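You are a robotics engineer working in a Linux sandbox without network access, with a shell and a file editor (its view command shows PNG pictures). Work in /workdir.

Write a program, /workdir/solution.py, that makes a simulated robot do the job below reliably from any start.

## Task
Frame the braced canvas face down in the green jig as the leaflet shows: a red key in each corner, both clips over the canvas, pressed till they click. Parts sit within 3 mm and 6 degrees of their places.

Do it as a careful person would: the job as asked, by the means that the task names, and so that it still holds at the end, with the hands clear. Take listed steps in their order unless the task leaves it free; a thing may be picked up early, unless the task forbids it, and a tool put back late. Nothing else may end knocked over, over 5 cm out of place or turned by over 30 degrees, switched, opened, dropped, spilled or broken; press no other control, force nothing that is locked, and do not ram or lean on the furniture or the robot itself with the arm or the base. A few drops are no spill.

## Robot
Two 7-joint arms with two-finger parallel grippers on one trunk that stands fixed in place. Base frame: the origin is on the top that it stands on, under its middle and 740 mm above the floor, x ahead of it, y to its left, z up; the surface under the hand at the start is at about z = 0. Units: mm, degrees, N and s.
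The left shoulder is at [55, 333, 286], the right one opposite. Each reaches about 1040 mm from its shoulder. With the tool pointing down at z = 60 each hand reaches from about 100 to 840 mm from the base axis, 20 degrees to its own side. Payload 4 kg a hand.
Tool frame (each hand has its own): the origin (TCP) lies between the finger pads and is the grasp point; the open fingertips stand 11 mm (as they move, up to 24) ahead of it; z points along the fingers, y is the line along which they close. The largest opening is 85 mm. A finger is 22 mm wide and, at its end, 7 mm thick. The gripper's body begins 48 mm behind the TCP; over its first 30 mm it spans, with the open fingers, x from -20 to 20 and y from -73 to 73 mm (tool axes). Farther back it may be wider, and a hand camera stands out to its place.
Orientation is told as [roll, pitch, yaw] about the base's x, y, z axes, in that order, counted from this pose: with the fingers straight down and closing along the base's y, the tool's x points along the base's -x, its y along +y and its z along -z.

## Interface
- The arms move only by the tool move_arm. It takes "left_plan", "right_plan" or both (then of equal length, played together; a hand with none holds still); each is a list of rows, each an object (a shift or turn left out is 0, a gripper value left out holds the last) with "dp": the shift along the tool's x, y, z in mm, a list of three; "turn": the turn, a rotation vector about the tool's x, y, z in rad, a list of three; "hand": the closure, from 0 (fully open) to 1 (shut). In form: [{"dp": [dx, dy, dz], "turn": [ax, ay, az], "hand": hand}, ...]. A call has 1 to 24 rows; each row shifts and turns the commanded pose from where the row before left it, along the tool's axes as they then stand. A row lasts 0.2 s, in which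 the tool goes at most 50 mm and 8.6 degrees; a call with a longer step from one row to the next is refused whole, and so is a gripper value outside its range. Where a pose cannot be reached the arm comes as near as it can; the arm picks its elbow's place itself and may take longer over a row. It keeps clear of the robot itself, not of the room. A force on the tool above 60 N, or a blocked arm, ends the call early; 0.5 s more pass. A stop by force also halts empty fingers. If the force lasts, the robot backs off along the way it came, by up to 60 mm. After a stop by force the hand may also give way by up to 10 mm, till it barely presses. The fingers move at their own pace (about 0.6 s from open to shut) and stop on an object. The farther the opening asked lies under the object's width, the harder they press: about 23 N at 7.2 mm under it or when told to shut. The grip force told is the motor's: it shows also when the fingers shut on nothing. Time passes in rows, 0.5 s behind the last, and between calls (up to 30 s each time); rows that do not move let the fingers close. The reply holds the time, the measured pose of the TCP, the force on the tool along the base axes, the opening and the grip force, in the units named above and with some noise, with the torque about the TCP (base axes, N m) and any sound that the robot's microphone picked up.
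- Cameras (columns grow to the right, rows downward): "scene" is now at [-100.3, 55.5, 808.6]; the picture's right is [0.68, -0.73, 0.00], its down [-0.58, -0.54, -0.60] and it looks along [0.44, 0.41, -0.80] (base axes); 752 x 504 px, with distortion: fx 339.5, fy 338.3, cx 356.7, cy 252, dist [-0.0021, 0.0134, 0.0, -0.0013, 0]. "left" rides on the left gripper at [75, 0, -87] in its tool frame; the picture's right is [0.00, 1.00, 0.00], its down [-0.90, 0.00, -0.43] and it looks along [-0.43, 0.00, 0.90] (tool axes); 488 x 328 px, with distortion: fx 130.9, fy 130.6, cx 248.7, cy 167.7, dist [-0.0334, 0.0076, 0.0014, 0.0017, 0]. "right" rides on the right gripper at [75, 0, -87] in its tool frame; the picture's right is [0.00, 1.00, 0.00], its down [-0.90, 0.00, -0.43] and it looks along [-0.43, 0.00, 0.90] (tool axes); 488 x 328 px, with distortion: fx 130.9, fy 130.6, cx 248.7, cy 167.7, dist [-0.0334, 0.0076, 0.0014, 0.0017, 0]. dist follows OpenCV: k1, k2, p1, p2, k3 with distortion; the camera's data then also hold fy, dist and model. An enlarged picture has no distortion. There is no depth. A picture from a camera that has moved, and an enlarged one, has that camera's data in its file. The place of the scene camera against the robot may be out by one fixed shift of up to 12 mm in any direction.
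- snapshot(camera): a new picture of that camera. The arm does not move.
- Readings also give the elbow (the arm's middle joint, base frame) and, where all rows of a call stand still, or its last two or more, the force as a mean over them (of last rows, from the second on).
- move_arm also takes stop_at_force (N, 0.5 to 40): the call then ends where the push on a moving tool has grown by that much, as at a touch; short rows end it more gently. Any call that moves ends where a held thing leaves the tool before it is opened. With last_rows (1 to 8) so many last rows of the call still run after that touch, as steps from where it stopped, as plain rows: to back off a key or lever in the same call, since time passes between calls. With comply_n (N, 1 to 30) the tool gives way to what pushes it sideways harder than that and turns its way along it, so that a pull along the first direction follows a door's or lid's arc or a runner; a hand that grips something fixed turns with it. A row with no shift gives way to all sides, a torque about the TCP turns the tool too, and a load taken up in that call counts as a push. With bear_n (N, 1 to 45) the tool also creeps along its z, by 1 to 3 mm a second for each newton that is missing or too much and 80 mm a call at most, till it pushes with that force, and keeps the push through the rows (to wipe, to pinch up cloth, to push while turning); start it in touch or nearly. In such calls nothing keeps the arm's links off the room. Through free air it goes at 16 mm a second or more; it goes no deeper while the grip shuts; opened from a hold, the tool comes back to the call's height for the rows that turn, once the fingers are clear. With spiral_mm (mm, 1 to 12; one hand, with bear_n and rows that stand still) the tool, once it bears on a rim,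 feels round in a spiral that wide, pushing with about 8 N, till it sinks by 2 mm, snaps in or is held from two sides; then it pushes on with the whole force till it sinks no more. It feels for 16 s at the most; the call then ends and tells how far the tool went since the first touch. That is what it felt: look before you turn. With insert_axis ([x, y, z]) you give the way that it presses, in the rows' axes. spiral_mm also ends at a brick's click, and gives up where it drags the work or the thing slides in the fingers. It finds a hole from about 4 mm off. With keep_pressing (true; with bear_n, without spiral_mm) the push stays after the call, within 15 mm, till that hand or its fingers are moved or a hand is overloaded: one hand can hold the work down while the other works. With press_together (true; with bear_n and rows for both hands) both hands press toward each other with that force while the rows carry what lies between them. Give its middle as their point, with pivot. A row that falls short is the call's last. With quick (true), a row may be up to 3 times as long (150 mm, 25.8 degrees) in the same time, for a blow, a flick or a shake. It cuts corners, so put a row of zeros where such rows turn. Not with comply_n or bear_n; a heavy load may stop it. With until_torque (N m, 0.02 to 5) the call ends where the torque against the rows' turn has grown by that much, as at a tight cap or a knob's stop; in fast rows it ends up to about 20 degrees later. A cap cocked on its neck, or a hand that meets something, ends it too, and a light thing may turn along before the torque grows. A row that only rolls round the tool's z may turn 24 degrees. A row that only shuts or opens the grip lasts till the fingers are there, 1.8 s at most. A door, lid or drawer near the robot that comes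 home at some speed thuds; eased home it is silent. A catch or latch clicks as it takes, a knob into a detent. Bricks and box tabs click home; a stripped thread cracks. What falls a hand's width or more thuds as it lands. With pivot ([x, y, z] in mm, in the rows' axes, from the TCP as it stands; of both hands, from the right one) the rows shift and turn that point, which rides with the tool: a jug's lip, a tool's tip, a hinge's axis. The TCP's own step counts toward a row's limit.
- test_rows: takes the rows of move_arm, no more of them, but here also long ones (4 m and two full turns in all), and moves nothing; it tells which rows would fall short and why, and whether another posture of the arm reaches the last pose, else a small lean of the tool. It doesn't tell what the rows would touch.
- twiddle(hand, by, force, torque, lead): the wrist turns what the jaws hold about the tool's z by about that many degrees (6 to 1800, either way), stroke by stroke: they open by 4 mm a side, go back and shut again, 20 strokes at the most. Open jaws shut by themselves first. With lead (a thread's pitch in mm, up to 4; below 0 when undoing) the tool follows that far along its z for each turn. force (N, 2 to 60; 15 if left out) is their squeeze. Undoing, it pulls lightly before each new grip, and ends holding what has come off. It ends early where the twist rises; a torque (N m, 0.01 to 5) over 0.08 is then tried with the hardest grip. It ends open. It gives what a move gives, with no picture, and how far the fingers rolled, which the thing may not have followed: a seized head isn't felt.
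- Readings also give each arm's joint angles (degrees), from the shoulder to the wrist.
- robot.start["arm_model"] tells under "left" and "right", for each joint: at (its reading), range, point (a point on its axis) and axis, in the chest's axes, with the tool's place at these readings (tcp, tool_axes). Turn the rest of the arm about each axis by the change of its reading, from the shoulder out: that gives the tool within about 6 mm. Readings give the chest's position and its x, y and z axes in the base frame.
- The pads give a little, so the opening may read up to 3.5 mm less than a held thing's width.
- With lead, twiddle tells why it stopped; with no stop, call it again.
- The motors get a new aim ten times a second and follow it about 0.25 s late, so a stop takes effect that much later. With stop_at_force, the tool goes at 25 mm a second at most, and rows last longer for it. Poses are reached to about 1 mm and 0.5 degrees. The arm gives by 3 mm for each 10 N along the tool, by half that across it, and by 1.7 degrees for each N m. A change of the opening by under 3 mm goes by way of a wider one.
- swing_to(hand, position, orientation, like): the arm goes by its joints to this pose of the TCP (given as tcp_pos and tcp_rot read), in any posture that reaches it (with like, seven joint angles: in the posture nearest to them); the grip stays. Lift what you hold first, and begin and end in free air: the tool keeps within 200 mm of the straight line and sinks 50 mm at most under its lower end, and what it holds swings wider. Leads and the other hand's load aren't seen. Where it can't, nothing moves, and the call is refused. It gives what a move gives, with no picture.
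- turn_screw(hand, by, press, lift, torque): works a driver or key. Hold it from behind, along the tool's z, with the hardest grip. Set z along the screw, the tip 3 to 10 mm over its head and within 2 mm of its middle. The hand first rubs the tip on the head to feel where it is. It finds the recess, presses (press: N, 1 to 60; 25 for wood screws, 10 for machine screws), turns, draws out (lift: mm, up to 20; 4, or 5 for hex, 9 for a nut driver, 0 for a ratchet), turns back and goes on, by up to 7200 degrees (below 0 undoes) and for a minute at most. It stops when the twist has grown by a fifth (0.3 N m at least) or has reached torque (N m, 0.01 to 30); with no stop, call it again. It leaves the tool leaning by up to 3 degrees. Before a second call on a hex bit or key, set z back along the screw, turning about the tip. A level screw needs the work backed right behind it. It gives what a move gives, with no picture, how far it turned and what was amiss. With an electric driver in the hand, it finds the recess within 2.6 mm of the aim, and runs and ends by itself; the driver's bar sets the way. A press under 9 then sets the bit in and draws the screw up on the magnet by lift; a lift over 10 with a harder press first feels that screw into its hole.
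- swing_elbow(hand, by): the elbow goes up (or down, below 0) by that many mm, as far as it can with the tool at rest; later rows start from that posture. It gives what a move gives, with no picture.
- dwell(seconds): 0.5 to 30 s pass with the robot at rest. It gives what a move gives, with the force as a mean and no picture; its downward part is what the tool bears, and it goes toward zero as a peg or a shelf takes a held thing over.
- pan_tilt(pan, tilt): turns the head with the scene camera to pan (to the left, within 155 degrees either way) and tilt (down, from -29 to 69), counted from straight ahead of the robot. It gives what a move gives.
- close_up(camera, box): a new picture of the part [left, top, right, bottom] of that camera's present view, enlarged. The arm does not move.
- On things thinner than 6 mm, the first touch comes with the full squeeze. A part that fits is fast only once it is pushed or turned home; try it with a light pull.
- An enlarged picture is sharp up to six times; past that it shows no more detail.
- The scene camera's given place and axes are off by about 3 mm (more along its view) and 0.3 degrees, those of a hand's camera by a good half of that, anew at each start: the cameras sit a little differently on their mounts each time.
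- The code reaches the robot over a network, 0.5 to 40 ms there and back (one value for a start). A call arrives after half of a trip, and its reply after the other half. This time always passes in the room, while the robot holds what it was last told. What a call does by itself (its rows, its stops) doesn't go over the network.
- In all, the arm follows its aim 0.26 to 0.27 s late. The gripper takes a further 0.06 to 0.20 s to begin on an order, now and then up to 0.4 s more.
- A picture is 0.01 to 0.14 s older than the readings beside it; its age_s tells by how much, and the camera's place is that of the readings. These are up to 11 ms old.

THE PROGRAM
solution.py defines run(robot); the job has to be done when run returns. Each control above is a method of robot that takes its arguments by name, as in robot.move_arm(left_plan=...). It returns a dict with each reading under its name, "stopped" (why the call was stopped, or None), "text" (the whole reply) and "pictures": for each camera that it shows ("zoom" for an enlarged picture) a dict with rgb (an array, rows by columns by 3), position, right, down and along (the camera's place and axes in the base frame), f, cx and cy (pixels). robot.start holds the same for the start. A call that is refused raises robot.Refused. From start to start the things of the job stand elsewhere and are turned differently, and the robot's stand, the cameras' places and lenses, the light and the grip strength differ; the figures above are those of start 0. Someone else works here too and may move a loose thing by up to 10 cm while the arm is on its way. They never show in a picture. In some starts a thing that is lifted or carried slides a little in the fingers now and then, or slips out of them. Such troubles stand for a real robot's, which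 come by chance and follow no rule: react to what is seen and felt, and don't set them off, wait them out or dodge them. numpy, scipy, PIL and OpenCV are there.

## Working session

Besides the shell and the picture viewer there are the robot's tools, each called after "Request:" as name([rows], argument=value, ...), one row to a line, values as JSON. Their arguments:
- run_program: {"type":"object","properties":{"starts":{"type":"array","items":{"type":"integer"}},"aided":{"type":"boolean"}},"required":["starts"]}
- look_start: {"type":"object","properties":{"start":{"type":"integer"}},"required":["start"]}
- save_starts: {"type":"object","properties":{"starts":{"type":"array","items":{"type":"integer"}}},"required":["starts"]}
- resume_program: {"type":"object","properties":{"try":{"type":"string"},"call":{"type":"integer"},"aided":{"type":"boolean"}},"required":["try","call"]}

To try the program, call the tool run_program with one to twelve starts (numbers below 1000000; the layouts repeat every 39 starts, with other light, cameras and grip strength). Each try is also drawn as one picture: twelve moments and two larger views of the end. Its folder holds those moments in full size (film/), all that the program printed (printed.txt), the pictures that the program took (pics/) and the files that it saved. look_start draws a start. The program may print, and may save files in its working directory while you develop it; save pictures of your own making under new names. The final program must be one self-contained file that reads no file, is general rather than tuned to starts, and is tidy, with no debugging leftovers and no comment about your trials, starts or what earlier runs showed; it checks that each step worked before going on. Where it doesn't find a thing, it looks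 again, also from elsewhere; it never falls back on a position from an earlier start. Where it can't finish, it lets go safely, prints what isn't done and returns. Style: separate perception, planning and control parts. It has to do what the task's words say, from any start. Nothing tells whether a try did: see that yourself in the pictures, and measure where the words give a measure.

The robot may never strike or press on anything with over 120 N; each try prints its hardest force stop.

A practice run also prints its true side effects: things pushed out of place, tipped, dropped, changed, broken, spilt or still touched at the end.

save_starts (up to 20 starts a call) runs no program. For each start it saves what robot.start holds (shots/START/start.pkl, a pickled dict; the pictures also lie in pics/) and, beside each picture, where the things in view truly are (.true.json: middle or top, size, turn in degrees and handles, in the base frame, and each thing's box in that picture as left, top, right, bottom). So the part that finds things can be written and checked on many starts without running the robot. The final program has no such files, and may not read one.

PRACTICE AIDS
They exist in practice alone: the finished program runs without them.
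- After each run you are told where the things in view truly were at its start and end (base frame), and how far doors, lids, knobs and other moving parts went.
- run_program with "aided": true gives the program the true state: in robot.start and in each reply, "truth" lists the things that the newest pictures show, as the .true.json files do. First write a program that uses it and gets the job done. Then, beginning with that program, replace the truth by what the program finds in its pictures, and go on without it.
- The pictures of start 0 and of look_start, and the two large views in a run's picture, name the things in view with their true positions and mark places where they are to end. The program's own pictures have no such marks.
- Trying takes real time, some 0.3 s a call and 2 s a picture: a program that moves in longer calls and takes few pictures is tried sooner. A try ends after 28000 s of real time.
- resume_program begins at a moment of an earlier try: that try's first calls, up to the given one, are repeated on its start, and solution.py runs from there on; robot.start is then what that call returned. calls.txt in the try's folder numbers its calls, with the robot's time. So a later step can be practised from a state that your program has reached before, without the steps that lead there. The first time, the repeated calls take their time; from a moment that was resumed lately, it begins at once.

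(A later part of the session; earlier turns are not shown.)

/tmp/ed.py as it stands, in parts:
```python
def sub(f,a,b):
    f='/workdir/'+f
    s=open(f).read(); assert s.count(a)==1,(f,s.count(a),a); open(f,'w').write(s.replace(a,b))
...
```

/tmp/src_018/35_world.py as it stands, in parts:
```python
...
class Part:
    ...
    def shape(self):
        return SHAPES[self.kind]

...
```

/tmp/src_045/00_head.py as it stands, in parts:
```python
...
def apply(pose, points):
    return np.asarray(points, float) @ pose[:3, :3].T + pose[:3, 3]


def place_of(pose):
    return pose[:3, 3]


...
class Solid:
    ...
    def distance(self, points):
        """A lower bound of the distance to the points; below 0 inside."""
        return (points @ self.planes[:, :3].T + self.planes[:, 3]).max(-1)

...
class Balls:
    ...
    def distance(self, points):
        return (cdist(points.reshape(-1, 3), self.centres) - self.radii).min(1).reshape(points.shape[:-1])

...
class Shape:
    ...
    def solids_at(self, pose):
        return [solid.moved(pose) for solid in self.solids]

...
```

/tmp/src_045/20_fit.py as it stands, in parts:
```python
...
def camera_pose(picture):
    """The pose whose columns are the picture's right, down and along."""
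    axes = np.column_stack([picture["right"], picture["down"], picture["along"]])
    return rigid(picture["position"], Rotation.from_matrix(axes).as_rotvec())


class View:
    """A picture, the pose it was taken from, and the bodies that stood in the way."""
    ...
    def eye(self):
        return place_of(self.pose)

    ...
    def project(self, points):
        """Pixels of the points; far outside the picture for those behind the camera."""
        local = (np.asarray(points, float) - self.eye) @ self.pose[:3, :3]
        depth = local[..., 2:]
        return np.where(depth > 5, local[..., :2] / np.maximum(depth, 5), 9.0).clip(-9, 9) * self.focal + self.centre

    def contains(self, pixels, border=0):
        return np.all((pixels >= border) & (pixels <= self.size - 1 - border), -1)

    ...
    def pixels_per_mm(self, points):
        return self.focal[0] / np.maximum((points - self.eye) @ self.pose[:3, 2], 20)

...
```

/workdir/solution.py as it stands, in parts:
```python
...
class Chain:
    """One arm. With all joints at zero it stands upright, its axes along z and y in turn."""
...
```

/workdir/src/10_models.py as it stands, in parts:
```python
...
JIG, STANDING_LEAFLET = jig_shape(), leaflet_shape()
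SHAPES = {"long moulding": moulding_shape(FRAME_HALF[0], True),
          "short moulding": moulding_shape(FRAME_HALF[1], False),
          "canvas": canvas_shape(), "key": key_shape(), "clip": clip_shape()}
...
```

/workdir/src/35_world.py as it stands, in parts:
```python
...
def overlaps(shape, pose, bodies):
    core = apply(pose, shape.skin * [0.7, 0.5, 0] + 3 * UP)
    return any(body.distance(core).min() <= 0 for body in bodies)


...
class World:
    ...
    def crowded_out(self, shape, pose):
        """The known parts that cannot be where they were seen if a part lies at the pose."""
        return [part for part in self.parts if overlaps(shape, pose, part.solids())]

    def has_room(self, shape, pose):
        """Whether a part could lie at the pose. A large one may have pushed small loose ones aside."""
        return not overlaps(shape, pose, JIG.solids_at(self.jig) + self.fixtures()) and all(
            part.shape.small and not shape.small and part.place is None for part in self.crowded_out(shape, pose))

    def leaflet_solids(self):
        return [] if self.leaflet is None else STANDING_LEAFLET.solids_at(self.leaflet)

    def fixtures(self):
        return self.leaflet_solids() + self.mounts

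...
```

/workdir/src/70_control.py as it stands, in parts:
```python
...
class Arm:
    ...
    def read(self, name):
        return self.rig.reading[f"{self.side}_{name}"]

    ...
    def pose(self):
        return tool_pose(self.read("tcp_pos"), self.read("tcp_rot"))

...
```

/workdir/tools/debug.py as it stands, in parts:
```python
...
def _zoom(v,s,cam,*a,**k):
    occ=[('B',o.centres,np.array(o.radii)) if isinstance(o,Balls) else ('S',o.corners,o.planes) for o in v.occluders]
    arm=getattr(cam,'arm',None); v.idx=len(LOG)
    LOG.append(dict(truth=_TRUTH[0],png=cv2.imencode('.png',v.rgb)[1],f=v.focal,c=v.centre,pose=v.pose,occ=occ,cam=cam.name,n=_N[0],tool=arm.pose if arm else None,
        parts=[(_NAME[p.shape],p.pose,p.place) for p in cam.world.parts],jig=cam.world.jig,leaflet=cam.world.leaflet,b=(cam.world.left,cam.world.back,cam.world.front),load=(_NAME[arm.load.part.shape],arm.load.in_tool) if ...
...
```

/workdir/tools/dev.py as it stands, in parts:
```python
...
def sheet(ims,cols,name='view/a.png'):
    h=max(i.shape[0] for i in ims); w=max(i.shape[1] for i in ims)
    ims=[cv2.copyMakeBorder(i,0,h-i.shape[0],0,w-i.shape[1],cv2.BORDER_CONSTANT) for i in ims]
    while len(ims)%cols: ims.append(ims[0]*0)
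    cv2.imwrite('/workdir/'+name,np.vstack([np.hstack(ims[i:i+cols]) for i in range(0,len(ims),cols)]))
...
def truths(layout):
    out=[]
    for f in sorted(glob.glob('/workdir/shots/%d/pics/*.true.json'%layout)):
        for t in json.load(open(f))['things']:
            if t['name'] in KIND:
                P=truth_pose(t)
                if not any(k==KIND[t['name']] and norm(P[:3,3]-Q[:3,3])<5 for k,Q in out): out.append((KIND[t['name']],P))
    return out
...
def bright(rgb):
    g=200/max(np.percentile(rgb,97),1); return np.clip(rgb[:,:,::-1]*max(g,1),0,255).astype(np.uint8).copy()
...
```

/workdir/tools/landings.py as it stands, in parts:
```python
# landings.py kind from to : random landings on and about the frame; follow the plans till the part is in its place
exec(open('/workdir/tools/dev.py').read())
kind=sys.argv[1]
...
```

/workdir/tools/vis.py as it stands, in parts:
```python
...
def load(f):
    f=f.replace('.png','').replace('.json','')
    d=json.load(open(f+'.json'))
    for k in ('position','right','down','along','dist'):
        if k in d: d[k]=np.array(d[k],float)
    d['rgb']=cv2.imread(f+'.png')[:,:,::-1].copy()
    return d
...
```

```bash
cd /workdir; cat src/70_control.py; cat tools/dev.py | head -120
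```

```text
# ======================================================================================
# Control, part 1: the arms
# ======================================================================================

ROWS_PER_CALL = 24
ROW_TURN = 7 * DEG


class Blocked(Trouble):
    """The arm met something that it should not have."""


class NoWay(Trouble):
    """There is no way to a posture, or the robot would not go it."""


class Rig:
    """The robot, with its latest readings."""

    def __init__(self, robot):
        self.robot = robot
        self.reading = robot.start
        self.arms = [Arm(self, side) for side in ("left", "right")]

    def call(self, control, **arguments):
        try:
            reply = getattr(self.robot, control)(**arguments)
        except self.robot.Refused as refusal:
            raise NoWay(f"{control} was refused: {refusal}") from None
        if "left_tcp_pos" in reply:
            self.reading = reply
        return reply

    def arm(self, side):
        return next(arm for arm in self.arms if arm.side == side)

    def other(self, arm):
        return self.arms[arm is self.arms[0]]


class Arm:
    """Moves one arm, and keeps track of the pose that it was last told to hold."""

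    def __init__(self, rig, side):
        self.rig, self.side = rig, side
        self.chain = Chain(rig.reading["arm_model"][side], rig.reading["chest position"])
        self.aim = self.pose
        self.load = None
        self.heard_click = False

    def read(self, name):
        return self.rig.reading[f"{self.side}_{name}"]

    @property
    def pose(self):
        return tool_pose(self.read("tcp_pos"), self.read("tcp_rot"))

    @property
    def posture(self):
        return np.array(self.read("joint angles")) * DEG

    @property
    def opening(self):
        return float(np.clip(self.read("grip_width"), 0, FULL_OPENING))

    @property
    def downward(self):
        """Straight down, in the tool's axes."""
        return (-UP @ self.aim[:3, :3]).tolist()

    @property
    def held(self):
        """The pose of the part in the fingers."""
        return self.pose @ self.load.in_tool

    def body(self, with_hand=True):
        return self.chain.body(self.posture, self.opening, with_hand)

    def holds(self):
        return self.opening > 5

    def tool_for(self, pose):
        """The tool pose that gives the held part this pose."""
        return pose @ inverse(self.load.in_tool)

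    def swing(self, posture, pose=None):
        """Goes by the joints, which also ends more exactly than rows do."""
        pose = self.chain.tools(posture)[0] if pose is None else pose
        reply = self.rig.call("swing_to", hand=self.side, position=place_of(pose).tolist(),
                              orientation=roll_pitch_yaw(pose), like=(posture / DEG).tolist())
        self.aim = self.pose if reply["stopped"] else pose
        if reply["stopped"]:
            raise Blocked(reply["stopped"])

    def raise_elbow(self):
        """Brings the elbow up as far as it goes; the hand stays where it is."""
        with suppress(NoWay):
            self.rig.call("swing_elbow", hand=self.side, by=200)

    def trim(self, pose):
        """Goes the last few millimetres to a pose as exactly as the arm can."""
        for _ in range(2):
            self.swing(self.chain.settle(self.posture[None], pose)[0][0], pose)
            distance, angle = gap_between(self.pose, pose)
            if distance < 0.6 and angle < 0.3 * DEG:
                break

    def play(self, rows, **options):
        reply = self.rig.call("move_arm", **{f"{self.side}_plan": rows}, **options)
        self.heard_click |= bool(re.search(r"heard:.*(snap|click)", reply["text"]))
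        return reply["stopped"]

    def line(self, pose, step=20.0, touch=None, rest=1, **options):
        """Goes straight to the pose, or till it pushes with `touch` newtons; tells whether it touched."""
        start, change = self.aim, inverse(self.aim) @ pose
        shift, turn = place_of(change), turn_of(change)
        count = int(np.ceil(max(norm(shift) / step, norm(turn) / ROW_TURN, 1)))
        rows = [{"dp": (shift @ rigid(turn=turn * i / count)[:3, :3] / count).tolist(), "turn": (turn / count).tolist()}
                for i in range(count)] + [{}] * rest
        options.update({"stop_at_force": touch} if touch else {})
        for first in range(0, len(rows), ROWS_PER_CALL):
            stopped = self.play(rows[first:first + ROWS_PER_CALL], **options)
            if stopped and "as much as was asked" in stopped:
                share = apply(inverse(start), place_of(self.pose)) @ shift / max(shift @ shift, 1e-6)
                self.aim = start @ rigid(share * shift, np.clip(share, 0, 1) * turn)
                return True
            if stopped:
                self.aim = self.pose
                raise Blocked(stopped)
        self.aim = pose
        return False

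    def spiral(self, force, width):
        """Bears straight down and feels round in a spiral till the tool sinks."""
        stopped = self.play([{}], bear_n=force, spiral_mm=width, insert_axis=self.downward)
        self.aim = self.pose
        if stopped and not self.holds():
            raise Blocked(stopped)

    def sweep(self, shift, width):
        """Shifts briskly, and opens the fingers to a width just after setting off."""
        rows = [{"dp": (shift @ self.aim[:3, :3] / 4).tolist()} for _ in range(4)] + [{}]
        rows[1]["hand"] = float(1 - width / FULL_OPENING)
        stopped = self.play(rows)
        self.aim = self.pose if stopped else shifted(self.aim, shift)
        if stopped:
            raise Blocked(stopped)

    def rise(self, by, step=15.0):
        self.line(shifted(self.aim, by * UP), step)

    def open_to(self, width):
        if abs(self.opening - width) > 1.5:
            self.play([{"hand": float(np.clip(1 - width / FULL_OPENING, 0, 1))}])

    def grip(self):
        self.play([{"hand": 1.0}, {}])
        return self.opening
import glob, pickle, json, time, sys
for f in sorted(glob.glob('/workdir/src/*.py')):
    exec(compile(open(f).read(), f, 'exec'))
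MOUNTS=[STAND]+[Balls.along((60,y,0),(60,y,246),50) for y in (330,-330)]
np.set_printoptions(suppress=True,precision=2,linewidth=200)
def overlay(view, items, sc=2, gain=1.0):
    im=np.clip(view.rgb[:,:,::-1]*gain,0,255).astype(np.uint8)
    im=cv2.resize(im,None,fx=sc,fy=sc,interpolation=cv2.INTER_CUBIC)
    for shape,pose in items:
        e=EdgePoints(shape,pose,view,spacing=5)
        for p in e.pixels: cv2.circle(im,tuple(np.round((p+0.5)*sc-0.5).astype(int).tolist()),0 if sc<2 else 1,(255,255,0),-1)
    return im
def sheet(ims,cols,name='view/a.png'):
    h=max(i.shape[0] for i in ims); w=max(i.shape[1] for i in ims)
    ims=[cv2.copyMakeBorder(i,0,h-i.shape[0],0,w-i.shape[1],cv2.BORDER_CONSTANT) for i in ims]
    while len(ims)%cols: ims.append(ims[0]*0)
    cv2.imwrite('/workdir/'+name,np.vstack([np.hstack(ims[i:i+cols]) for i in range(0,len(ims),cols)]))
def tool_of(e):
    T=np.eye(4); T[:3,:3]=e['R']; T[:3,3]=e['p']; return T
KIND={'long frame moulding':'long moulding','short frame moulding':'short moulding','butterfly key':'key','braced canvas':'canvas','canvas clip':'clip'}
def truth_pose(t):
    k=KIND[t['name']]; P=flat(t['centre'][0],t['centre'][1],0,t['yaw']*DEG)
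    return P@flat(0,{'long moulding':-3.5,'short moulding':-3.5,'clip':-11.5}.get(k,0))
def truths(layout):
    out=[]
    for f in sorted(glob.glob('/workdir/shots/%d/pics/*.true.json'%layout)):
        for t in json.load(open(f))['things']:
            if t['name'] in KIND:
                P=truth_pose(t)
                if not any(k==KIND[t['name']] and norm(P[:3,3]-Q[:3,3])<5 for k,Q in out): out.append((KIND[t['name']],P))
    return out
def tiles(start):
    d=pickle.load(open('/workdir/runs/014_start%d/tiles.pkl'%start,'rb'))
    vs=[View(dict(rgb=e['rgb'],f=e['f'][0],fy=e['f'][1],cx=e['c'][0]+.5,cy=e['c'][1]+.5),e['pose'],[Balls(*e['occ'])]) for e in d['log']]
    return d,vs
def true_world(k):
    s=pickle.load(open('/workdir/shots/%d/start.pkl'%k,'rb')); JJ=pickle.load(open('/workdir/tools/jigs.pkl','rb'))
    w=World(MOUNTS); w.jig=JJ[k]; w.left,w.back,w.front=-600,445,-375
    x,y=w.jig[:2,3]; yaw=round(yaw_of(w.jig)/DEG/45)*45; w.jig=flat(round((x-45)/50)*50+45,round(y/50)*50,0,-np.pi/2) if yaw==-90 else flat(347,217,0,yaw*DEG)
    C={a:Chain(s['arm_model'][a],s['chest position']) for a in ('left','right')}
    q={a:np.radians(s[a+'_joint angles']) for a in C}
    p=s['pictures']['scene']; v=View(p,camera_pose(p),[Balls.joined([C[a].body(q[a]) for a in C])])
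    w.leaflet=find_leaflet(w.jig,v)
    w.parts=[Part(kk,SHAPES[kk],P) for kk,P in truths(k)+([('key',flat(60.1,405.2,0,47*DEG))] if k==3 else [])]
    return w,C,q
def load_log(run):
    return pickle.load(open(glob.glob('/workdir/runs/%s/log.pkl'%run)[0],'rb'))
def view_of(e):
    occ=[Balls(a,b) if t=='B' else Solid(a,b) for t,a,b in e['occ']]
    return View(dict(rgb=cv2.imdecode(e['png'],1),f=e['f'][0],fy=e['f'][1],cx=e['c'][0]+.5,cy=e['c'][1]+.5),e['pose'],occ)
def bright(rgb):
    g=200/max(np.percentile(rgb,97),1); return np.clip(rgb[:,:,::-1]*max(g,1),0,255).astype(np.uint8).copy()
NAMED={k+('' if i==0 else str(i)):s for k,l in LIES.items() for i,s in enumerate(l)}
NAME={s:k for k,s in NAMED.items()}
def world_of(e):
    w=World(MOUNTS); w.jig,w.leaflet=e['jig'],e['leaflet']; w.left,w.back,w.front=e.get('b',(-600,445,-375))
    w.parts=[Part(k.rstrip('1234'),NAMED[k],P,pl) for k,P,pl in e['parts']]
    return w
```

```bash
cd /workdir; cat > /tmp/z.py <<'E'
exec(open('/workdir/tools/dev.py').read())
import os
ims=[]
for f in sorted(glob.glob('runs/050_start34/pics/*_zoom.json')):
    j=json.load(open(f))
    n=int(os.path.basename(f)[:3])
    if n<190: continue
    rgb=cv2.imread(f[:-4]+'png')[:,:,::-1]
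    j['rgb']=rgb
    v=View(j,camera_pose(j),[])
    p=np.array([[106,318,7.]])
    px=v.project(p)
    if v.contains(px,10).all() and v.pixels_per_mm(p)[0]>0.8:
        x,y=px[0].astype(int)
        s=v.pixels_per_mm(p)[0]
        r=int(60*s)
        pad=cv2.copyMakeBorder(bright(rgb),r,r,r,r,0)
        c=cv2.resize(pad[y:y+2*r,x:x+2*r],(300,300))
        cv2.putText(c,f'{n} {s:.1f} {v.eye.round()}',(3,14),0,0.42,(0,255,0))
        ims.append(c)
print(len(ims))
sheet(ims[:20],5)
E
python3 /tmp/z.py; python3 -c "
import pickle
s=pickle.load(open('/workdir/shots/34/start.pkl','rb')); print(s['arm_model']['left']['point'][:2], s['chest position'])"
```

```text
28Traceback (most recent call last):
  File "<string>", line 3, in <module>
    s=pickle.load(open('/workdir/shots/34/start.pkl','rb')); print(s['arm_model']['left']['point'][:2], s['chest position'])
                  ~~~~^^^^^^^^^^^^^^^^^^^^^^^^^^^^^^^^^^^^
FileNotFoundError: [Errno 2] No such file or directory: '/workdir/shots/34/start.pkl'
```

View /workdir/view/a.png

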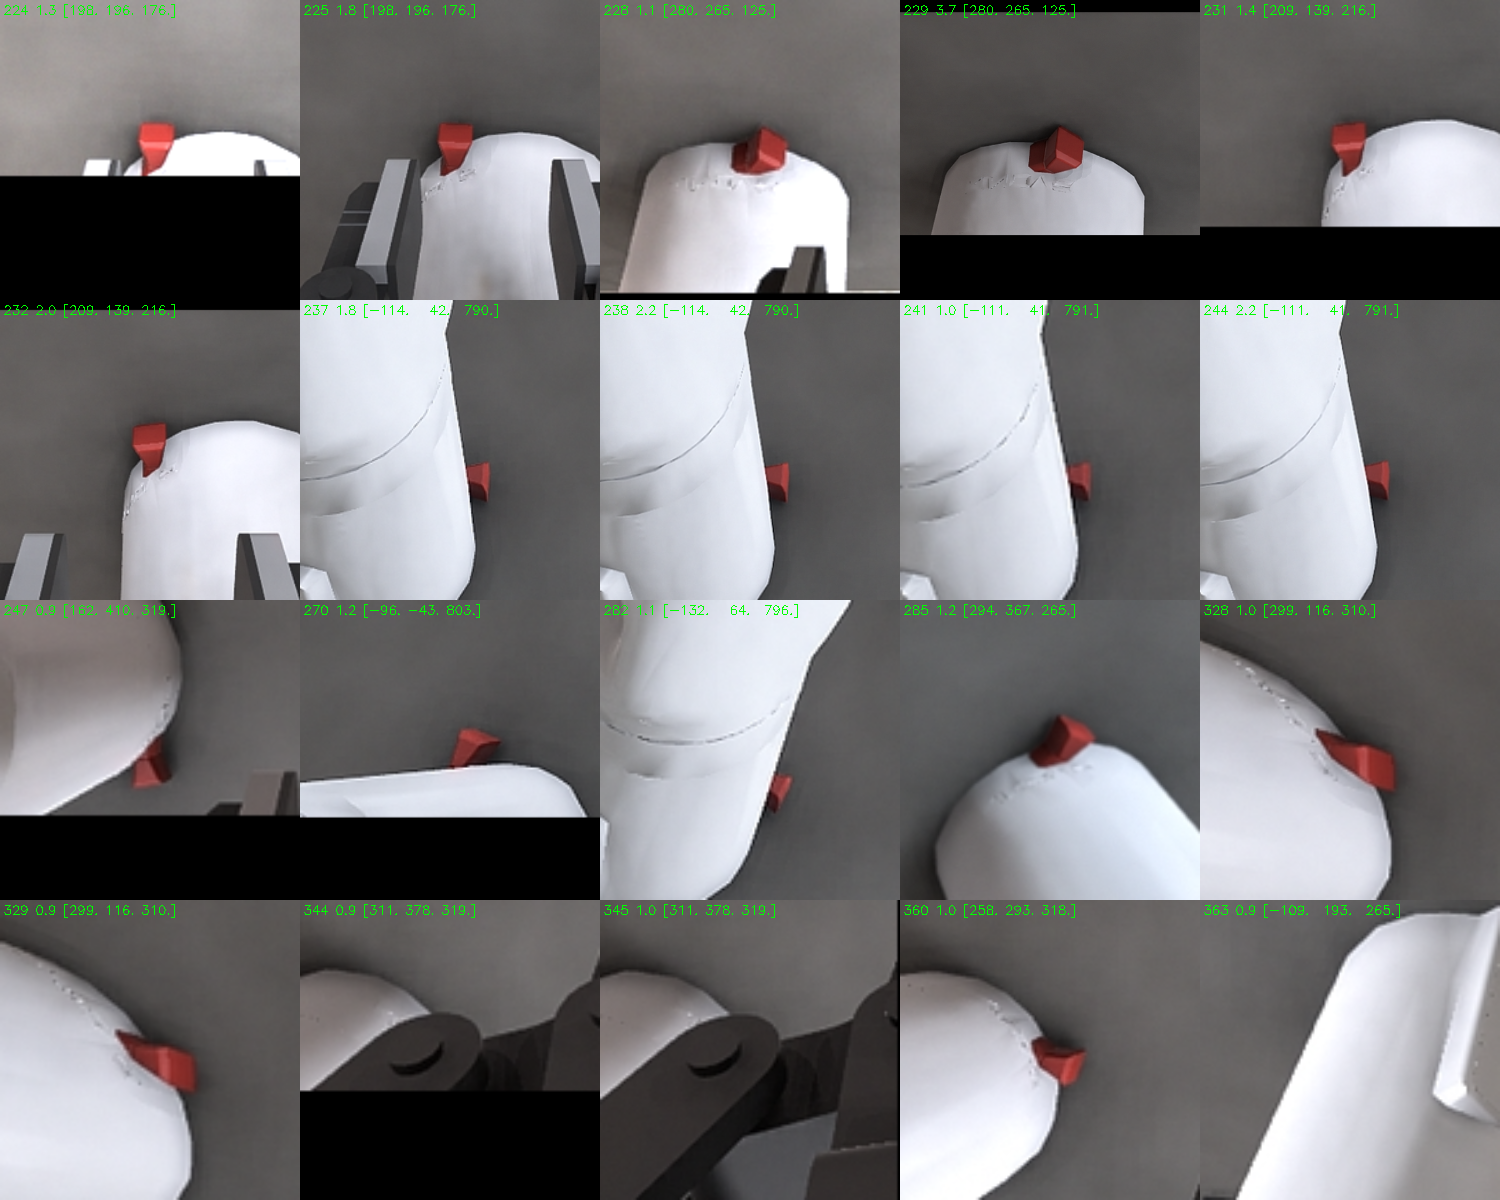

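```bash
cd /workdir; ls tools; ls runs | sed 's/_start.*//' | uniq -c | tr '\n' ' '; grep -l "test_rows" tools/*.py runs/*/solution.py | head -20; cat tools/build.sh; cat tools/hook_resume.py
```

```text
base.py
brief.sh
build.sh
debug.py
dev.py
ex1.py
ex2.py
final_036.py
final_050.py
hook_drop.py
hook_off.py
hook_resume.py
hook_roll.py
jigs.pkl
kin.py
landings.py
logmont.py
mech.py
mech_run.py
mont.py
plan_all.py
recs.py
scans.py
show.py
showrec.py
stress.py
tr.sh
unused.py
vis.py
      1 002       1 003       1 004       1 005       1 006       1 007       1 008       1 009       1 010       1 011       1 012       1 013      12 014       2 015       8 016       4 017       8 018       4 019       8 020       4 021       4 022       8 023       8 024       8 025       8 026      12 027       8 029       1 030       1 031       6 032       5 033       5 034      10 035      10 036      12 037       4 038      12 039      12 040      12 041      12 042      12 043       1 044       1 045       1 046       1 047       1 048      12 049       9 050 runs/004_start1/solution.py
runs/007_start3/solution.py
runs/030_start195/solution.py
runs/031_start195/solution.py
#!/bin/bash
# usage: build.sh [final | "python prelude" [hookfile]]
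cd /workdir
if [ "$1" = final ]; then cat src/*.py > solution.py; else (cat src/*.py; echo "$1"; cat tools/debug.py; [ -n "$2" ] && cat "$2") > solution.py; fi
python3 -c "import ast;ast.parse(open('solution.py').read())" && python3 -m pyflakes solution.py 2>/dev/null | head
# practice only: take up an earlier try at one of its pictures
import copy
class _Proxy:
    def __init__(s,robot):
        s._r=robot; st=pickle.load(open('/workdir/shots/0/start.pkl','rb'))
        now=robot.dwell(seconds=0.5); s.start={**now,'arm_model':st['arm_model'],'pictures':{c:robot.snapshot(camera=c)['pictures'][c] for c in ('scene','left','right')}}
    def __getattr__(s,n): return getattr(s._r,n)
_E=pickle.load(open('/workdir/runs/%s/log.pkl'%FROM[0],'rb'))['log'][FROM[1]]
_NAMED={v:k for k,v in _NAME.items()}
def _survey(w):
    world=w.world; world.jig,world.leaflet=_E['jig'],_E['leaflet']; world.left,world.back,world.front=_E['b']
    world.parts=[Part(k.rstrip('1234'),_NAMED[k],P,pl,pl is None) for k,P,pl in _E['parts']]
    world.clicked={p.place for p in world.fitted('clip')}
    w.once_lost={'key','clip'}
Watcher.survey_room=_survey
def _stock(job): job.watcher.calibrate_one(); return True
Job.take_stock=_stock
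_run1=run
def run(robot): _run1(_Proxy(robot))
```

Request:
save_starts(starts=[34])

```text
shots/34: start.pkl, pics/000_scene.true.json, pics/000_right.true.json, pics/000_left.true.json
```

```bash
cd /workdir; cat runs/031_start195/solution.py | tail -50; cat runs/031_start195/printed.txt | cut -c1-260 | head -60; python3 - <<'E'
exec(open('/workdir/tools/dev.py').read())
s=pickle.load(open('/workdir/shots/34/start.pkl','rb'))
for a in ('left','right'):
    c=Chain(s['arm_model'][a],s['chest position']); print(c.shoulder)
E
```

```text
_wrap(Job,'check',lambda r,s,job,part:_p('FITTED',part.kind,part.place,_xy(inverse(job.world.nominal(part.kind,part.place))@part.pose),len(LOG)-1))
_wrap(Watcher,'search',lambda r,s,w,*a,**k:_p('FOUND',r,len(w.world.parts),'cpu %.0f'%(_time.process_time()-s)),lambda *a,**k:_time.process_time())
_wrap(Mover,'go_to_see',lambda r,s,m,pt,d,**k:_p('see',np.atleast_2d(pt).mean(0),len(pt),r and r.side,len(LOG)))
_wrap(Space,'route',lambda r,s,*a,**k:(r is None or len(r)>2 or _time.process_time()-s>2) and _p('  route',r and len(r),'%.1fs'%(_time.process_time()-s)),lambda *a,**k:_time.process_time())
class _Stop(Exception): pass
_STOP=globals().get('STOP_AFTER'); _LIMIT=globals().get('LIMIT',1500)
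_Job=Job
class Job(_Job):
    def __init__(self,robot): _JOB[0]=self; super().__init__(robot)
    def advance(self):
        if _STOP and _STOP in ('survey',self.world.next_kind()) or self.rig.reading['time']>_LIMIT: raise _Stop()
        return super().advance()
if 'HOOK' in globals(): exec(HOOK)
_run=run
def run(robot):
    try: _run(robot)
    except _Stop: pass
    except Exception: _p('Trace',traceback.format_exc())
    job=_JOB[0]
    _p('END real %.0f cpu %.0f pics %d'%(_time.time()-_T0,_time.process_time(),len(LOG)),'fitted',len(job.world.fitted(*PLACES)))
    pickle.dump(dict(log=LOG,final=[(_NAME[p.shape],p.pose,p.place) for p in job.world.parts],jig=job.world.jig),open('log.pkl','wb'))

def run(robot):
    job=Job(robot); rig=job.rig
    job.watcher.survey_room()
    L,R=rig.arms
    job.mover.rest(L)
    def post(arm,P):
        ps=arm.chain.postures(P)
        if not len(ps): return None
        return ps[np.argmin(np.abs(ps-arm.posture).max(1)+0.5*np.abs(ps[:,2]))]
    R.open_to(30)
    for col,ths in (((0,0,0),(40,0,-40,-70)),((60,330,0),(-80,-50,-20,10))):
      for th in ths:
        def pose_at(d,z,lean): return shifted(leaning(th+180,lean),np.array(col)+[d*np.cos(th*DEG),d*np.sin(th*DEG),z])
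        for lean in (-36,):
          far=pose_at(190,110,lean); q=post(R,far)
          if q is None: _p('no posture',th); continue
          try: job.mover.travel(R,q)
          except Trouble as t: _p('cannot go',th,t); continue
          for z in (100,60,20):
            def dp(v): return {"dp":(np.array(v)@far[:3,:3]).tolist()}
            P0=pose_at(100,z,lean); step=(pose_at(98,z,lean)-P0)[:3,3]
            rows=[dp(place_of(P0)-place_of(R.aim))]+[dp(step)]*23
            t=robot.test_rows(right_plan=rows)['text']
            m=re.search(r'\(row (\d+): ([^;]*)',t)
            if m:
                P=pose_at(100-2*(int(m.group(1))-1),z,lean); pts=apply(P,gripper_skin(30)); d=norm(pts[:,:2]-np.array(col)[:2])
                _p('LIM',col,th,z,'row',m.group(1),m.group(2),'axis %.1f'%d.min(),'stand %.1f'%STAND.distance(pts).min())
            else: _p('free',col,th,z,t[:80])
[ 60.  330.  285.7]
[  60.  -330.   285.7]
```

```bash
cd /workdir; cat tools/debug.py
```

```text
# ---------------- development wrapper (never part of the final program) ----------------
import sys, pickle, time as _time, traceback
np.set_printoptions(suppress=True,precision=1,linewidth=200)
LOG=[]; _T0=_time.time(); _JOB=[None]
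_OUT=open('trace.txt','w')
_print=print
_N=[0]; _TRUTH=[None]
_NAME={s:k+('' if i==0 else str(i)) for k,l in LIES.items() for i,s in enumerate(l)}
def _p(*a):
    t='[%4.0f|%3d]'%(_JOB[0].rig.reading['time'],_N[0])
    _print(t,*a,file=_OUT,flush=True)
    if a[0].startswith(('END','Trace','Not','Giving','The ','REFUSED')): _print(t,*[str(x)[-700:] for x in a])
print=_p
def _xy(P): return '(%.1f %.1f %.1f|%.1f%s)'%(P[0,3],P[1,3],P[2,3],yaw_of(P)/DEG,' t%.0f'%(np.arccos(P[2,2])/DEG) if P[2,2]<0.9999 else '')
def _d(P): return '(%.1f %.1f %.1f|%.1f %.1f %.1f)'%(*P[:3,3],*(turn_of(P)/DEG))
def _wrap(cls,name,after=None,before=None):
    f=getattr(cls,name) if cls else globals()[name]
    def g(*a,**k):
        s=before(*a,**k) if before else None
        r=f(*a,**k)
        if after: after(r,s,*a,**k)
        return r
    if cls: setattr(cls,name,g)
    else: globals()[name]=g
_call0=Rig.call
def _call(rig,control,**k):
    try: r=_call0(rig,control,**k)
    except NoWay as e:
        _p('REFUSED',str(e)); _p('  from',[a.posture/DEG for a in rig.arms],{n:np.array(v) for n,v in k.items() if 'plan' not in n}); raise
    _N[0]+=1
    if 'truth' in r: _TRUTH[0]=r['truth']
    if r.get('stopped') and 'as much as was asked' not in r['stopped']: _p('STOPPED',control,r['stopped'][:110],[place_of(a.pose) for a in rig.arms if a.pose[2,3]<500])
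    if 'spiral_mm' in k: _p('  spiral',r['text'][:300].replace('\n',' | '))
    m=re.search(r'heard:.*',r.get('text',''))
    if m: _p('   ',m.group(0))
    return r
Rig.call=_call
def _zoom(v,s,cam,*a,**k):
    occ=[('B',o.centres,np.array(o.radii)) if isinstance(o,Balls) else ('S',o.corners,o.planes) for o in v.occluders]
    arm=getattr(cam,'arm',None); v.idx=len(LOG)
    LOG.append(dict(truth=_TRUTH[0],png=cv2.imencode('.png',v.rgb)[1],f=v.focal,c=v.centre,pose=v.pose,occ=occ,cam=cam.name,n=_N[0],tool=arm.pose if arm else None,
        parts=[(_NAME[p.shape],p.pose,p.place) for p in cam.world.parts],jig=cam.world.jig,leaflet=cam.world.leaflet,b=(cam.world.left,cam.world.back,cam.world.front),load=(_NAME[arm.load.part.shape],arm.load.in_tool) if arm and arm.load else None))
_wrap(Camera,'zoom',_zoom)
def _ix(views): return [v.idx for v in views] if len(views)<5 else '%d..%d'%(views[0].idx,views[-1].idx)
_wrap(Watcher,'survey_room',lambda r,s,w:_p('room',_xy(w.world.jig),'leaf',_xy(w.world.leaflet),w.world.left,w.world.back,w.world.front,'dz %.1f'%w.head.correction[2,3]))
_wrap(None,'fit_mount',lambda r,s,sh,P,views,o:_p('mount',_d(r[0]),'score %.2f'%r[1].score,'jig',_xy(r[1].pose),_ix(views)))
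_fits=[]
_wrap(None,'locate',lambda r,s,*a,**k:_fits.append(r))
def _sc(f): return '%.2f:'%f.score+' '.join('%.2f'%d for d in f.detail_scores)
def _rec(r,s,shapes,pose,views,*a,**k):
    if views:
        f=max(_fits,key=lambda f:merit(f)+0.03*(f.shape is shapes[0]))
        _p('  rec',_NAME[f.shape],'OK' if r else 'NO',_xy(f.pose),'d',_xy(inverse(pose)@f.pose),_sc(f),'alt '+' '.join('%.2f'%g.score for g in _fits if g is not f) if len(_fits)>1 else '',_ix(views))
_wrap(None,'recognise',_rec,lambda *a,**k:_fits.clear())
_wrap(None,'shows_key',lambda r,s,P,views:_p('  key seen',r,_ix(views)))
_wrap(None,'fit_in_hand',lambda r,s,load,tool,views:_p('  inhand',_NAME[load.part.shape],_sc(r),_d(rigid(apply(inverse(tool),place_of(r.pose))-place_of(load.in_tool),turn_of(inverse(tool)@r.pose@inverse(load.in_tool)))),_ix(views)))
_wrap(Planner,'transfer',lambda r,s,pl,parts,st:_p('PLAN',_NAME[parts[0].shape],r and '%s %s -> %s %s lean %.0f gc %.1f open %.0f cost %.1f'%(r.side,_xy(r.part.pose),r.goal.place,_xy(r.goal.pose),np.degrees(np.arcsin(r.grasp.tool[2,0])),r.grasp.cost,r.grasp.opening,r.cost),'%.1fs'%(_time.process_time()-s)),lambda *a:_time.process_time())
_wrap(Arm,'grip',lambda r,s,arm:arm.opening>3 and _p('  grip %.1f F %.0f'%(r,arm.read('grasp_force')),'err',place_of(arm.pose)-place_of(arm.aim)))
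def _low(r,s,job,arm,pose,*a,**k): _p('  lower left %.1f'%r,'part-seat',_d(inverse(pose)@arm.pose@arm.load.in_tool),'F',np.array(arm.read('contact_force')))
_wrap(Hands,'lower',_low); _wrap(Hands,'feel_in',_low)
_wrap(Hands,'poise',lambda r,s,*a:r or _p('  poise touched'))
_wrap(Hands,'drag',lambda r,s,h,arm,part,t,g:_p('  dragged to',_xy(part.pose)))
_wrap(Hands,'press',lambda r,s,job,arm,*a:_p('  press %.1f'%r,'F',np.array(arm.read('contact_force'))))
def _frame(r,s,w,*a,**k): _p('  frame',' '.join(_xy(inverse(w.world.nominal(p.kind,p.place))@p.pose) for p in w.world.fitted('long moulding','short moulding')),_ix(r))
_wrap(Watcher,'measure_frame',_frame)
_wrap(Job,'check',lambda r,s,job,part:_p('FITTED',part.kind,part.place,_xy(inverse(job.world.nominal(part.kind,part.place))@part.pose),len(LOG)-1))
_wrap(Watcher,'search',lambda r,s,w,*a,**k:_p('FOUND',r,len(w.world.parts),'cpu %.0f'%(_time.process_time()-s)),lambda *a,**k:_time.process_time())
_wrap(Mover,'go_to_see',lambda r,s,m,pt,d,**k:_p('see',np.atleast_2d(pt).mean(0),len(pt),r and r.side,len(LOG)))
_wrap(Space,'route',lambda r,s,*a,**k:(r is None or len(r)>2 or _time.process_time()-s>2) and _p('  route',r and len(r),'%.1fs'%(_time.process_time()-s)),lambda *a,**k:_time.process_time())
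class _Stop(Exception): pass
_STOP=globals().get('STOP_AFTER'); _LIMIT=globals().get('LIMIT',1500)
_Job=Job
class Job(_Job):
    def __init__(self,robot): _JOB[0]=self; super().__init__(robot)
    def advance(self):
        if _STOP and _STOP in ('survey',self.world.next_kind()) or self.rig.reading['time']>_LIMIT: raise _Stop()
        return super().advance()
if 'HOOK' in globals(): exec(HOOK)
_KIND={'long frame moulding':'long moulding','short frame moulding':'short moulding','butterfly key':'key','braced canvas':'canvas','canvas clip':'clip'}
def _verdict(job):
    w=job.world
    if w.jig is None: return
    job.watcher.head.face(place_of(w.jig))
    if _TRUTH[0] is None: return
    T=[(_KIND[t['name']],t) for t in _TRUTH[0] if t['name'] in _KIND]; worst=[0,0,0]; unseen=[]
    for kind in PLACES:
        for i in range(len(PLACES[kind])):
            N=w.nominal(kind,i); off={'long moulding':-3.5,'short moulding':-3.5,'clip':-11.5}.get(kind,0)
            e=[(*SHAPES[kind].gap_between(flat(t['centre'][0],t['centre'][1],N[2,3],t['yaw']*DEG)@flat(0,off),N),abs(t['centre'][2]-{'long moulding':26.5,'short moulding':23,'key':26,'canvas':26,'clip':42}[kind])) for k,t in T if k==kind]
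            e=min(e,default=(99,0,0))
            if e[0]>20: unseen.append(kind)
            else: worst=np.maximum(worst,e)
    _p('END verdict worst %.1f mm %.1f deg dz %.1f'%(worst[0],worst[1]/DEG,worst[2]),'not there or unseen:',unseen)
_run=run
def run(robot):
    try: _run(robot)
    except _Stop: pass
    except Exception: _p('Trace',traceback.format_exc())
    job=_JOB[0]
    try: _verdict(job)
    except Exception: _p('Trace',traceback.format_exc())
    _p('END real %.0f cpu %.0f pics %d'%(_time.time()-_T0,_time.process_time(),len(LOG)),'fitted',len(job.world.fitted(*PLACES)))
    pickle.dump(dict(log=LOG,final=[(_NAME[p.shape],p.pose,p.place) for p in job.world.parts],jig=job.world.jig),open('log.pkl','wb'))
```

```bash
cd /workdir; ls shots | sort -n | tr '\n' ' '; echo; for r in 039 040 041 042 043 049; do for d in runs/${r}_*; do grep -H -E "Setback: (a .* is not where|the fingers closed|the fingers came)" $d/trace.txt | sed 's/runs.//; s/.trace.txt//' | head -2; done; done | cut -c1-120
```

```text
0 1 2 3 4 5 6 7 8 9 10 11 12 13 14 15 16 17 18 19 34 156 160 162 170 172 174 195 199 201 209 211 213 234 240 248 250 273 279 287 289 
039_start277:[ 102| 80] Setback: the fingers closed to 0 mm at a long moulding
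039_start277:[ 105| 85] Setback: a long moulding is not where it was seen
039_start280:[ 208|142] Setback: the fingers closed to 0 mm at a short moulding
039_start280:[ 210|147] Setback: a short moulding is not where it was seen
039_start282:[  65| 57] Setback: the fingers came down on something at a long moulding
039_start282:[  68| 62] Setback: a long moulding is not where it was seen
039_start283:[ 143| 85] Setback: a long moulding is not where it was seen
040_start286:[ 126|102] Setback: a short moulding is not where it was seen
040_start287:[ 549|357] Setback: the fingers closed to 0 mm at a clip
040_start287:[ 554|360] Setback: a clip is not where it was seen
040_start290:[  66| 47] Setback: the fingers came down on something at a long moulding
040_start290:[  69| 52] Setback: a long moulding is not where it was seen
040_start293:[  88| 61] Setback: a long moulding is not where it was seen
040_start293:[ 106| 68] Setback: a long moulding is not where it was seen
040_start294:[ 106| 81] Setback: the fingers closed to 0 mm at a long moulding
040_start294:[ 110| 84] Setback: a long moulding is not where it was seen
040_start295:[ 225|157] Setback: the fingers closed to 0 mm at a key
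040_start295:[ 229|160] Setback: a key is not where it was seen
040_start296:[ 345|245] Setback: the fingers closed to 0 mm at a canvas
040_start296:[ 348|252] Setback: a canvas is not where it was seen
041_start299:[ 347|241] Setback: the fingers closed to 0 mm at a key
041_start299:[ 350|244] Setback: a key is not where it was seen
041_start315:[ 167|122] Setback: a short moulding is not where it was seen
041_start315:[ 525|340] Setback: the fingers closed to 0 mm at a clip
041_start316:[ 233|184] Setback: the fingers closed to 0 mm at a key
041_start316:[ 236|187] Setback: a key is not where it was seen
042_start317:[ 304|204] Setback: the fingers closed to 0 mm at a key
042_start317:[ 307|207] Setback: a key is not where it was seen
042_start323:[ 367|256] Setback: the fingers closed to 0 mm at a clip
042_start323:[ 370|259] Setback: a clip is not where it was seen
042_start326:[ 363|259] Setback: a clip is not where it was seen
042_start327:[ 154|120] Setback: the fingers came down on something at a short moulding
042_start327:[ 158|125] Setback: a short moulding is not where it was seen
043_start329:[ 151|113] Setback: the fingers closed to 0 mm at a short moulding
043_start329:[ 154|118] Setback: a short moulding is not where it was seen
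043_start331:[ 484|324] Setback: a clip is not where it was seen
043_start331:[ 541|343] Setback: a clip is not where it was seen
043_start334:[ 164|118] Setback: a short moulding is not where it was seen
043_start335:[ 299|211] Setback: the fingers closed to 0 mm at a key
043_start335:[ 306|218] Setback: the fingers closed to 0 mm at a key
043_start340:[ 251|168] Setback: the fingers closed to 0 mm at a key
043_start340:[ 254|171] Setback: a key is not where it was seen
049_start351:[ 372|242] Setback: the fingers closed to 0 mm at a key
049_start351:[ 385|246] Setback: a key is not where it was seen
049_start353:[ 342|253] Setback: the fingers closed to 0 mm at a clip
049_start353:[ 346|256] Setback: a clip is not where it was seen
049_start354:[ 272|199] Setback: the fingers closed to 0 mm at a key
049_start354:[ 276|202] Setback: a key is not where it was seen
049_start359:[ 436|288] Setback: the fingers closed to 0 mm at a clip
049_start359:[ 440|291] Setback: a clip is not where it was seen
```

```bash
cd /workdir; python3 - <<'E'
exec(open('/workdir/tools/dev.py').read())
rng=np.random.default_rng(0)
tot={}
n=0
for k in list(range(20))+[34]:
    T=truths(k); n+=1
    for kind,P in T:
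        a=rng.uniform(0,2*np.pi,4000); d=rng.uniform(50,100,4000)
        sh=np.c_[d*np.cos(a),d*np.sin(a)]
        c=P[:2,3]+sh
        r=cdist(c,[(60,330),(60,-330)]).min(1)
        sk=apply(P,SHAPES[kind].skin)[::5,:2]
        near=np.array([cdist(sk+s,[(60,330),(60,-330)]).min() for s in sh[:400]])
        t=tot.setdefault(kind,np.zeros(5))
        t+=[(r<36).mean(),((r>=36)&(r<52)).mean(),((r>=52)&(r<62)).mean(),((r>=62)&(r<75)).mean(),(near<46).mean()]
for k,v in tot.items(): print(k,(100*v/n*0.35/11).round(3),'% of runs  (<36, 36-52, 52-62, 62-75, touches)')
E
```

```text
long moulding [0.   0.   0.   0.   0.01] % of runs  (<36, 36-52, 52-62, 62-75, touches)
key [0.03 0.04 0.04 0.08 0.08] % of runs  (<36, 36-52, 52-62, 62-75, touches)
short moulding [0.   0.   0.   0.01 0.17] % of runs  (<36, 36-52, 52-62, 62-75, touches)
canvas [0.   0.   0.   0.   0.06] % of runs  (<36, 36-52, 52-62, 62-75, touches)
clip [0.06 0.05 0.04 0.07 0.15] % of runs  (<36, 36-52, 52-62, 62-75, touches)
```

```bash
cd /workdir; cp -r src /tmp/src_050; python3 - <<'E'
exec(open('/tmp/ed.py').read())
sub('src/35_world.py','''        """Whether a part could lie at the pose. A large one may have pushed small loose ones aside."""
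        return not overlaps(shape, pose, JIG.solids_at(self.jig) + self.fixtures()) and all(
            part.shape.small and not shape.small and part.place is None for part in self.crowded_out(shape, pose))
''','''        """Whether a part could lie at the pose.

        It may reach in under the robot, and a large one may have pushed small loose ones aside.
        """
        return (all(mount.distance(place_of(pose)) > 0 for mount in self.mounts)
                and not overlaps(shape, pose, JIG.solids_at(self.jig) + self.leaflet_solids())
                and all(part.shape.small and not shape.small and part.place is None
                        for part in self.crowded_out(shape, pose)))
''')
E
tools/build.sh "LIMIT=2000"; cat tools/brief.sh
```

```text
#!/bin/bash
# brief.sh run-prefix : the unusual events of each try
for d in /workdir/runs/$1*; do echo "== ${d##*/}"; grep "Setback\|STOPPED\|NOW\|hook\|other lie\|heard: th\|-> None\|Giving\|Not fit\|Trace\|FOUND False\|REFUSED\|spiral\|None [0-9.]*s" $d/trace.txt | grep -v "Setback: stopped" | sed 's/moulding/m/g; s/ open .*//; s/; the commanded.*one//; s/; the commanded pose[^[]*//; s/\.[0-9] / /g; s/\.[0-9]|/|/g' | cut -c1-150; done
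```

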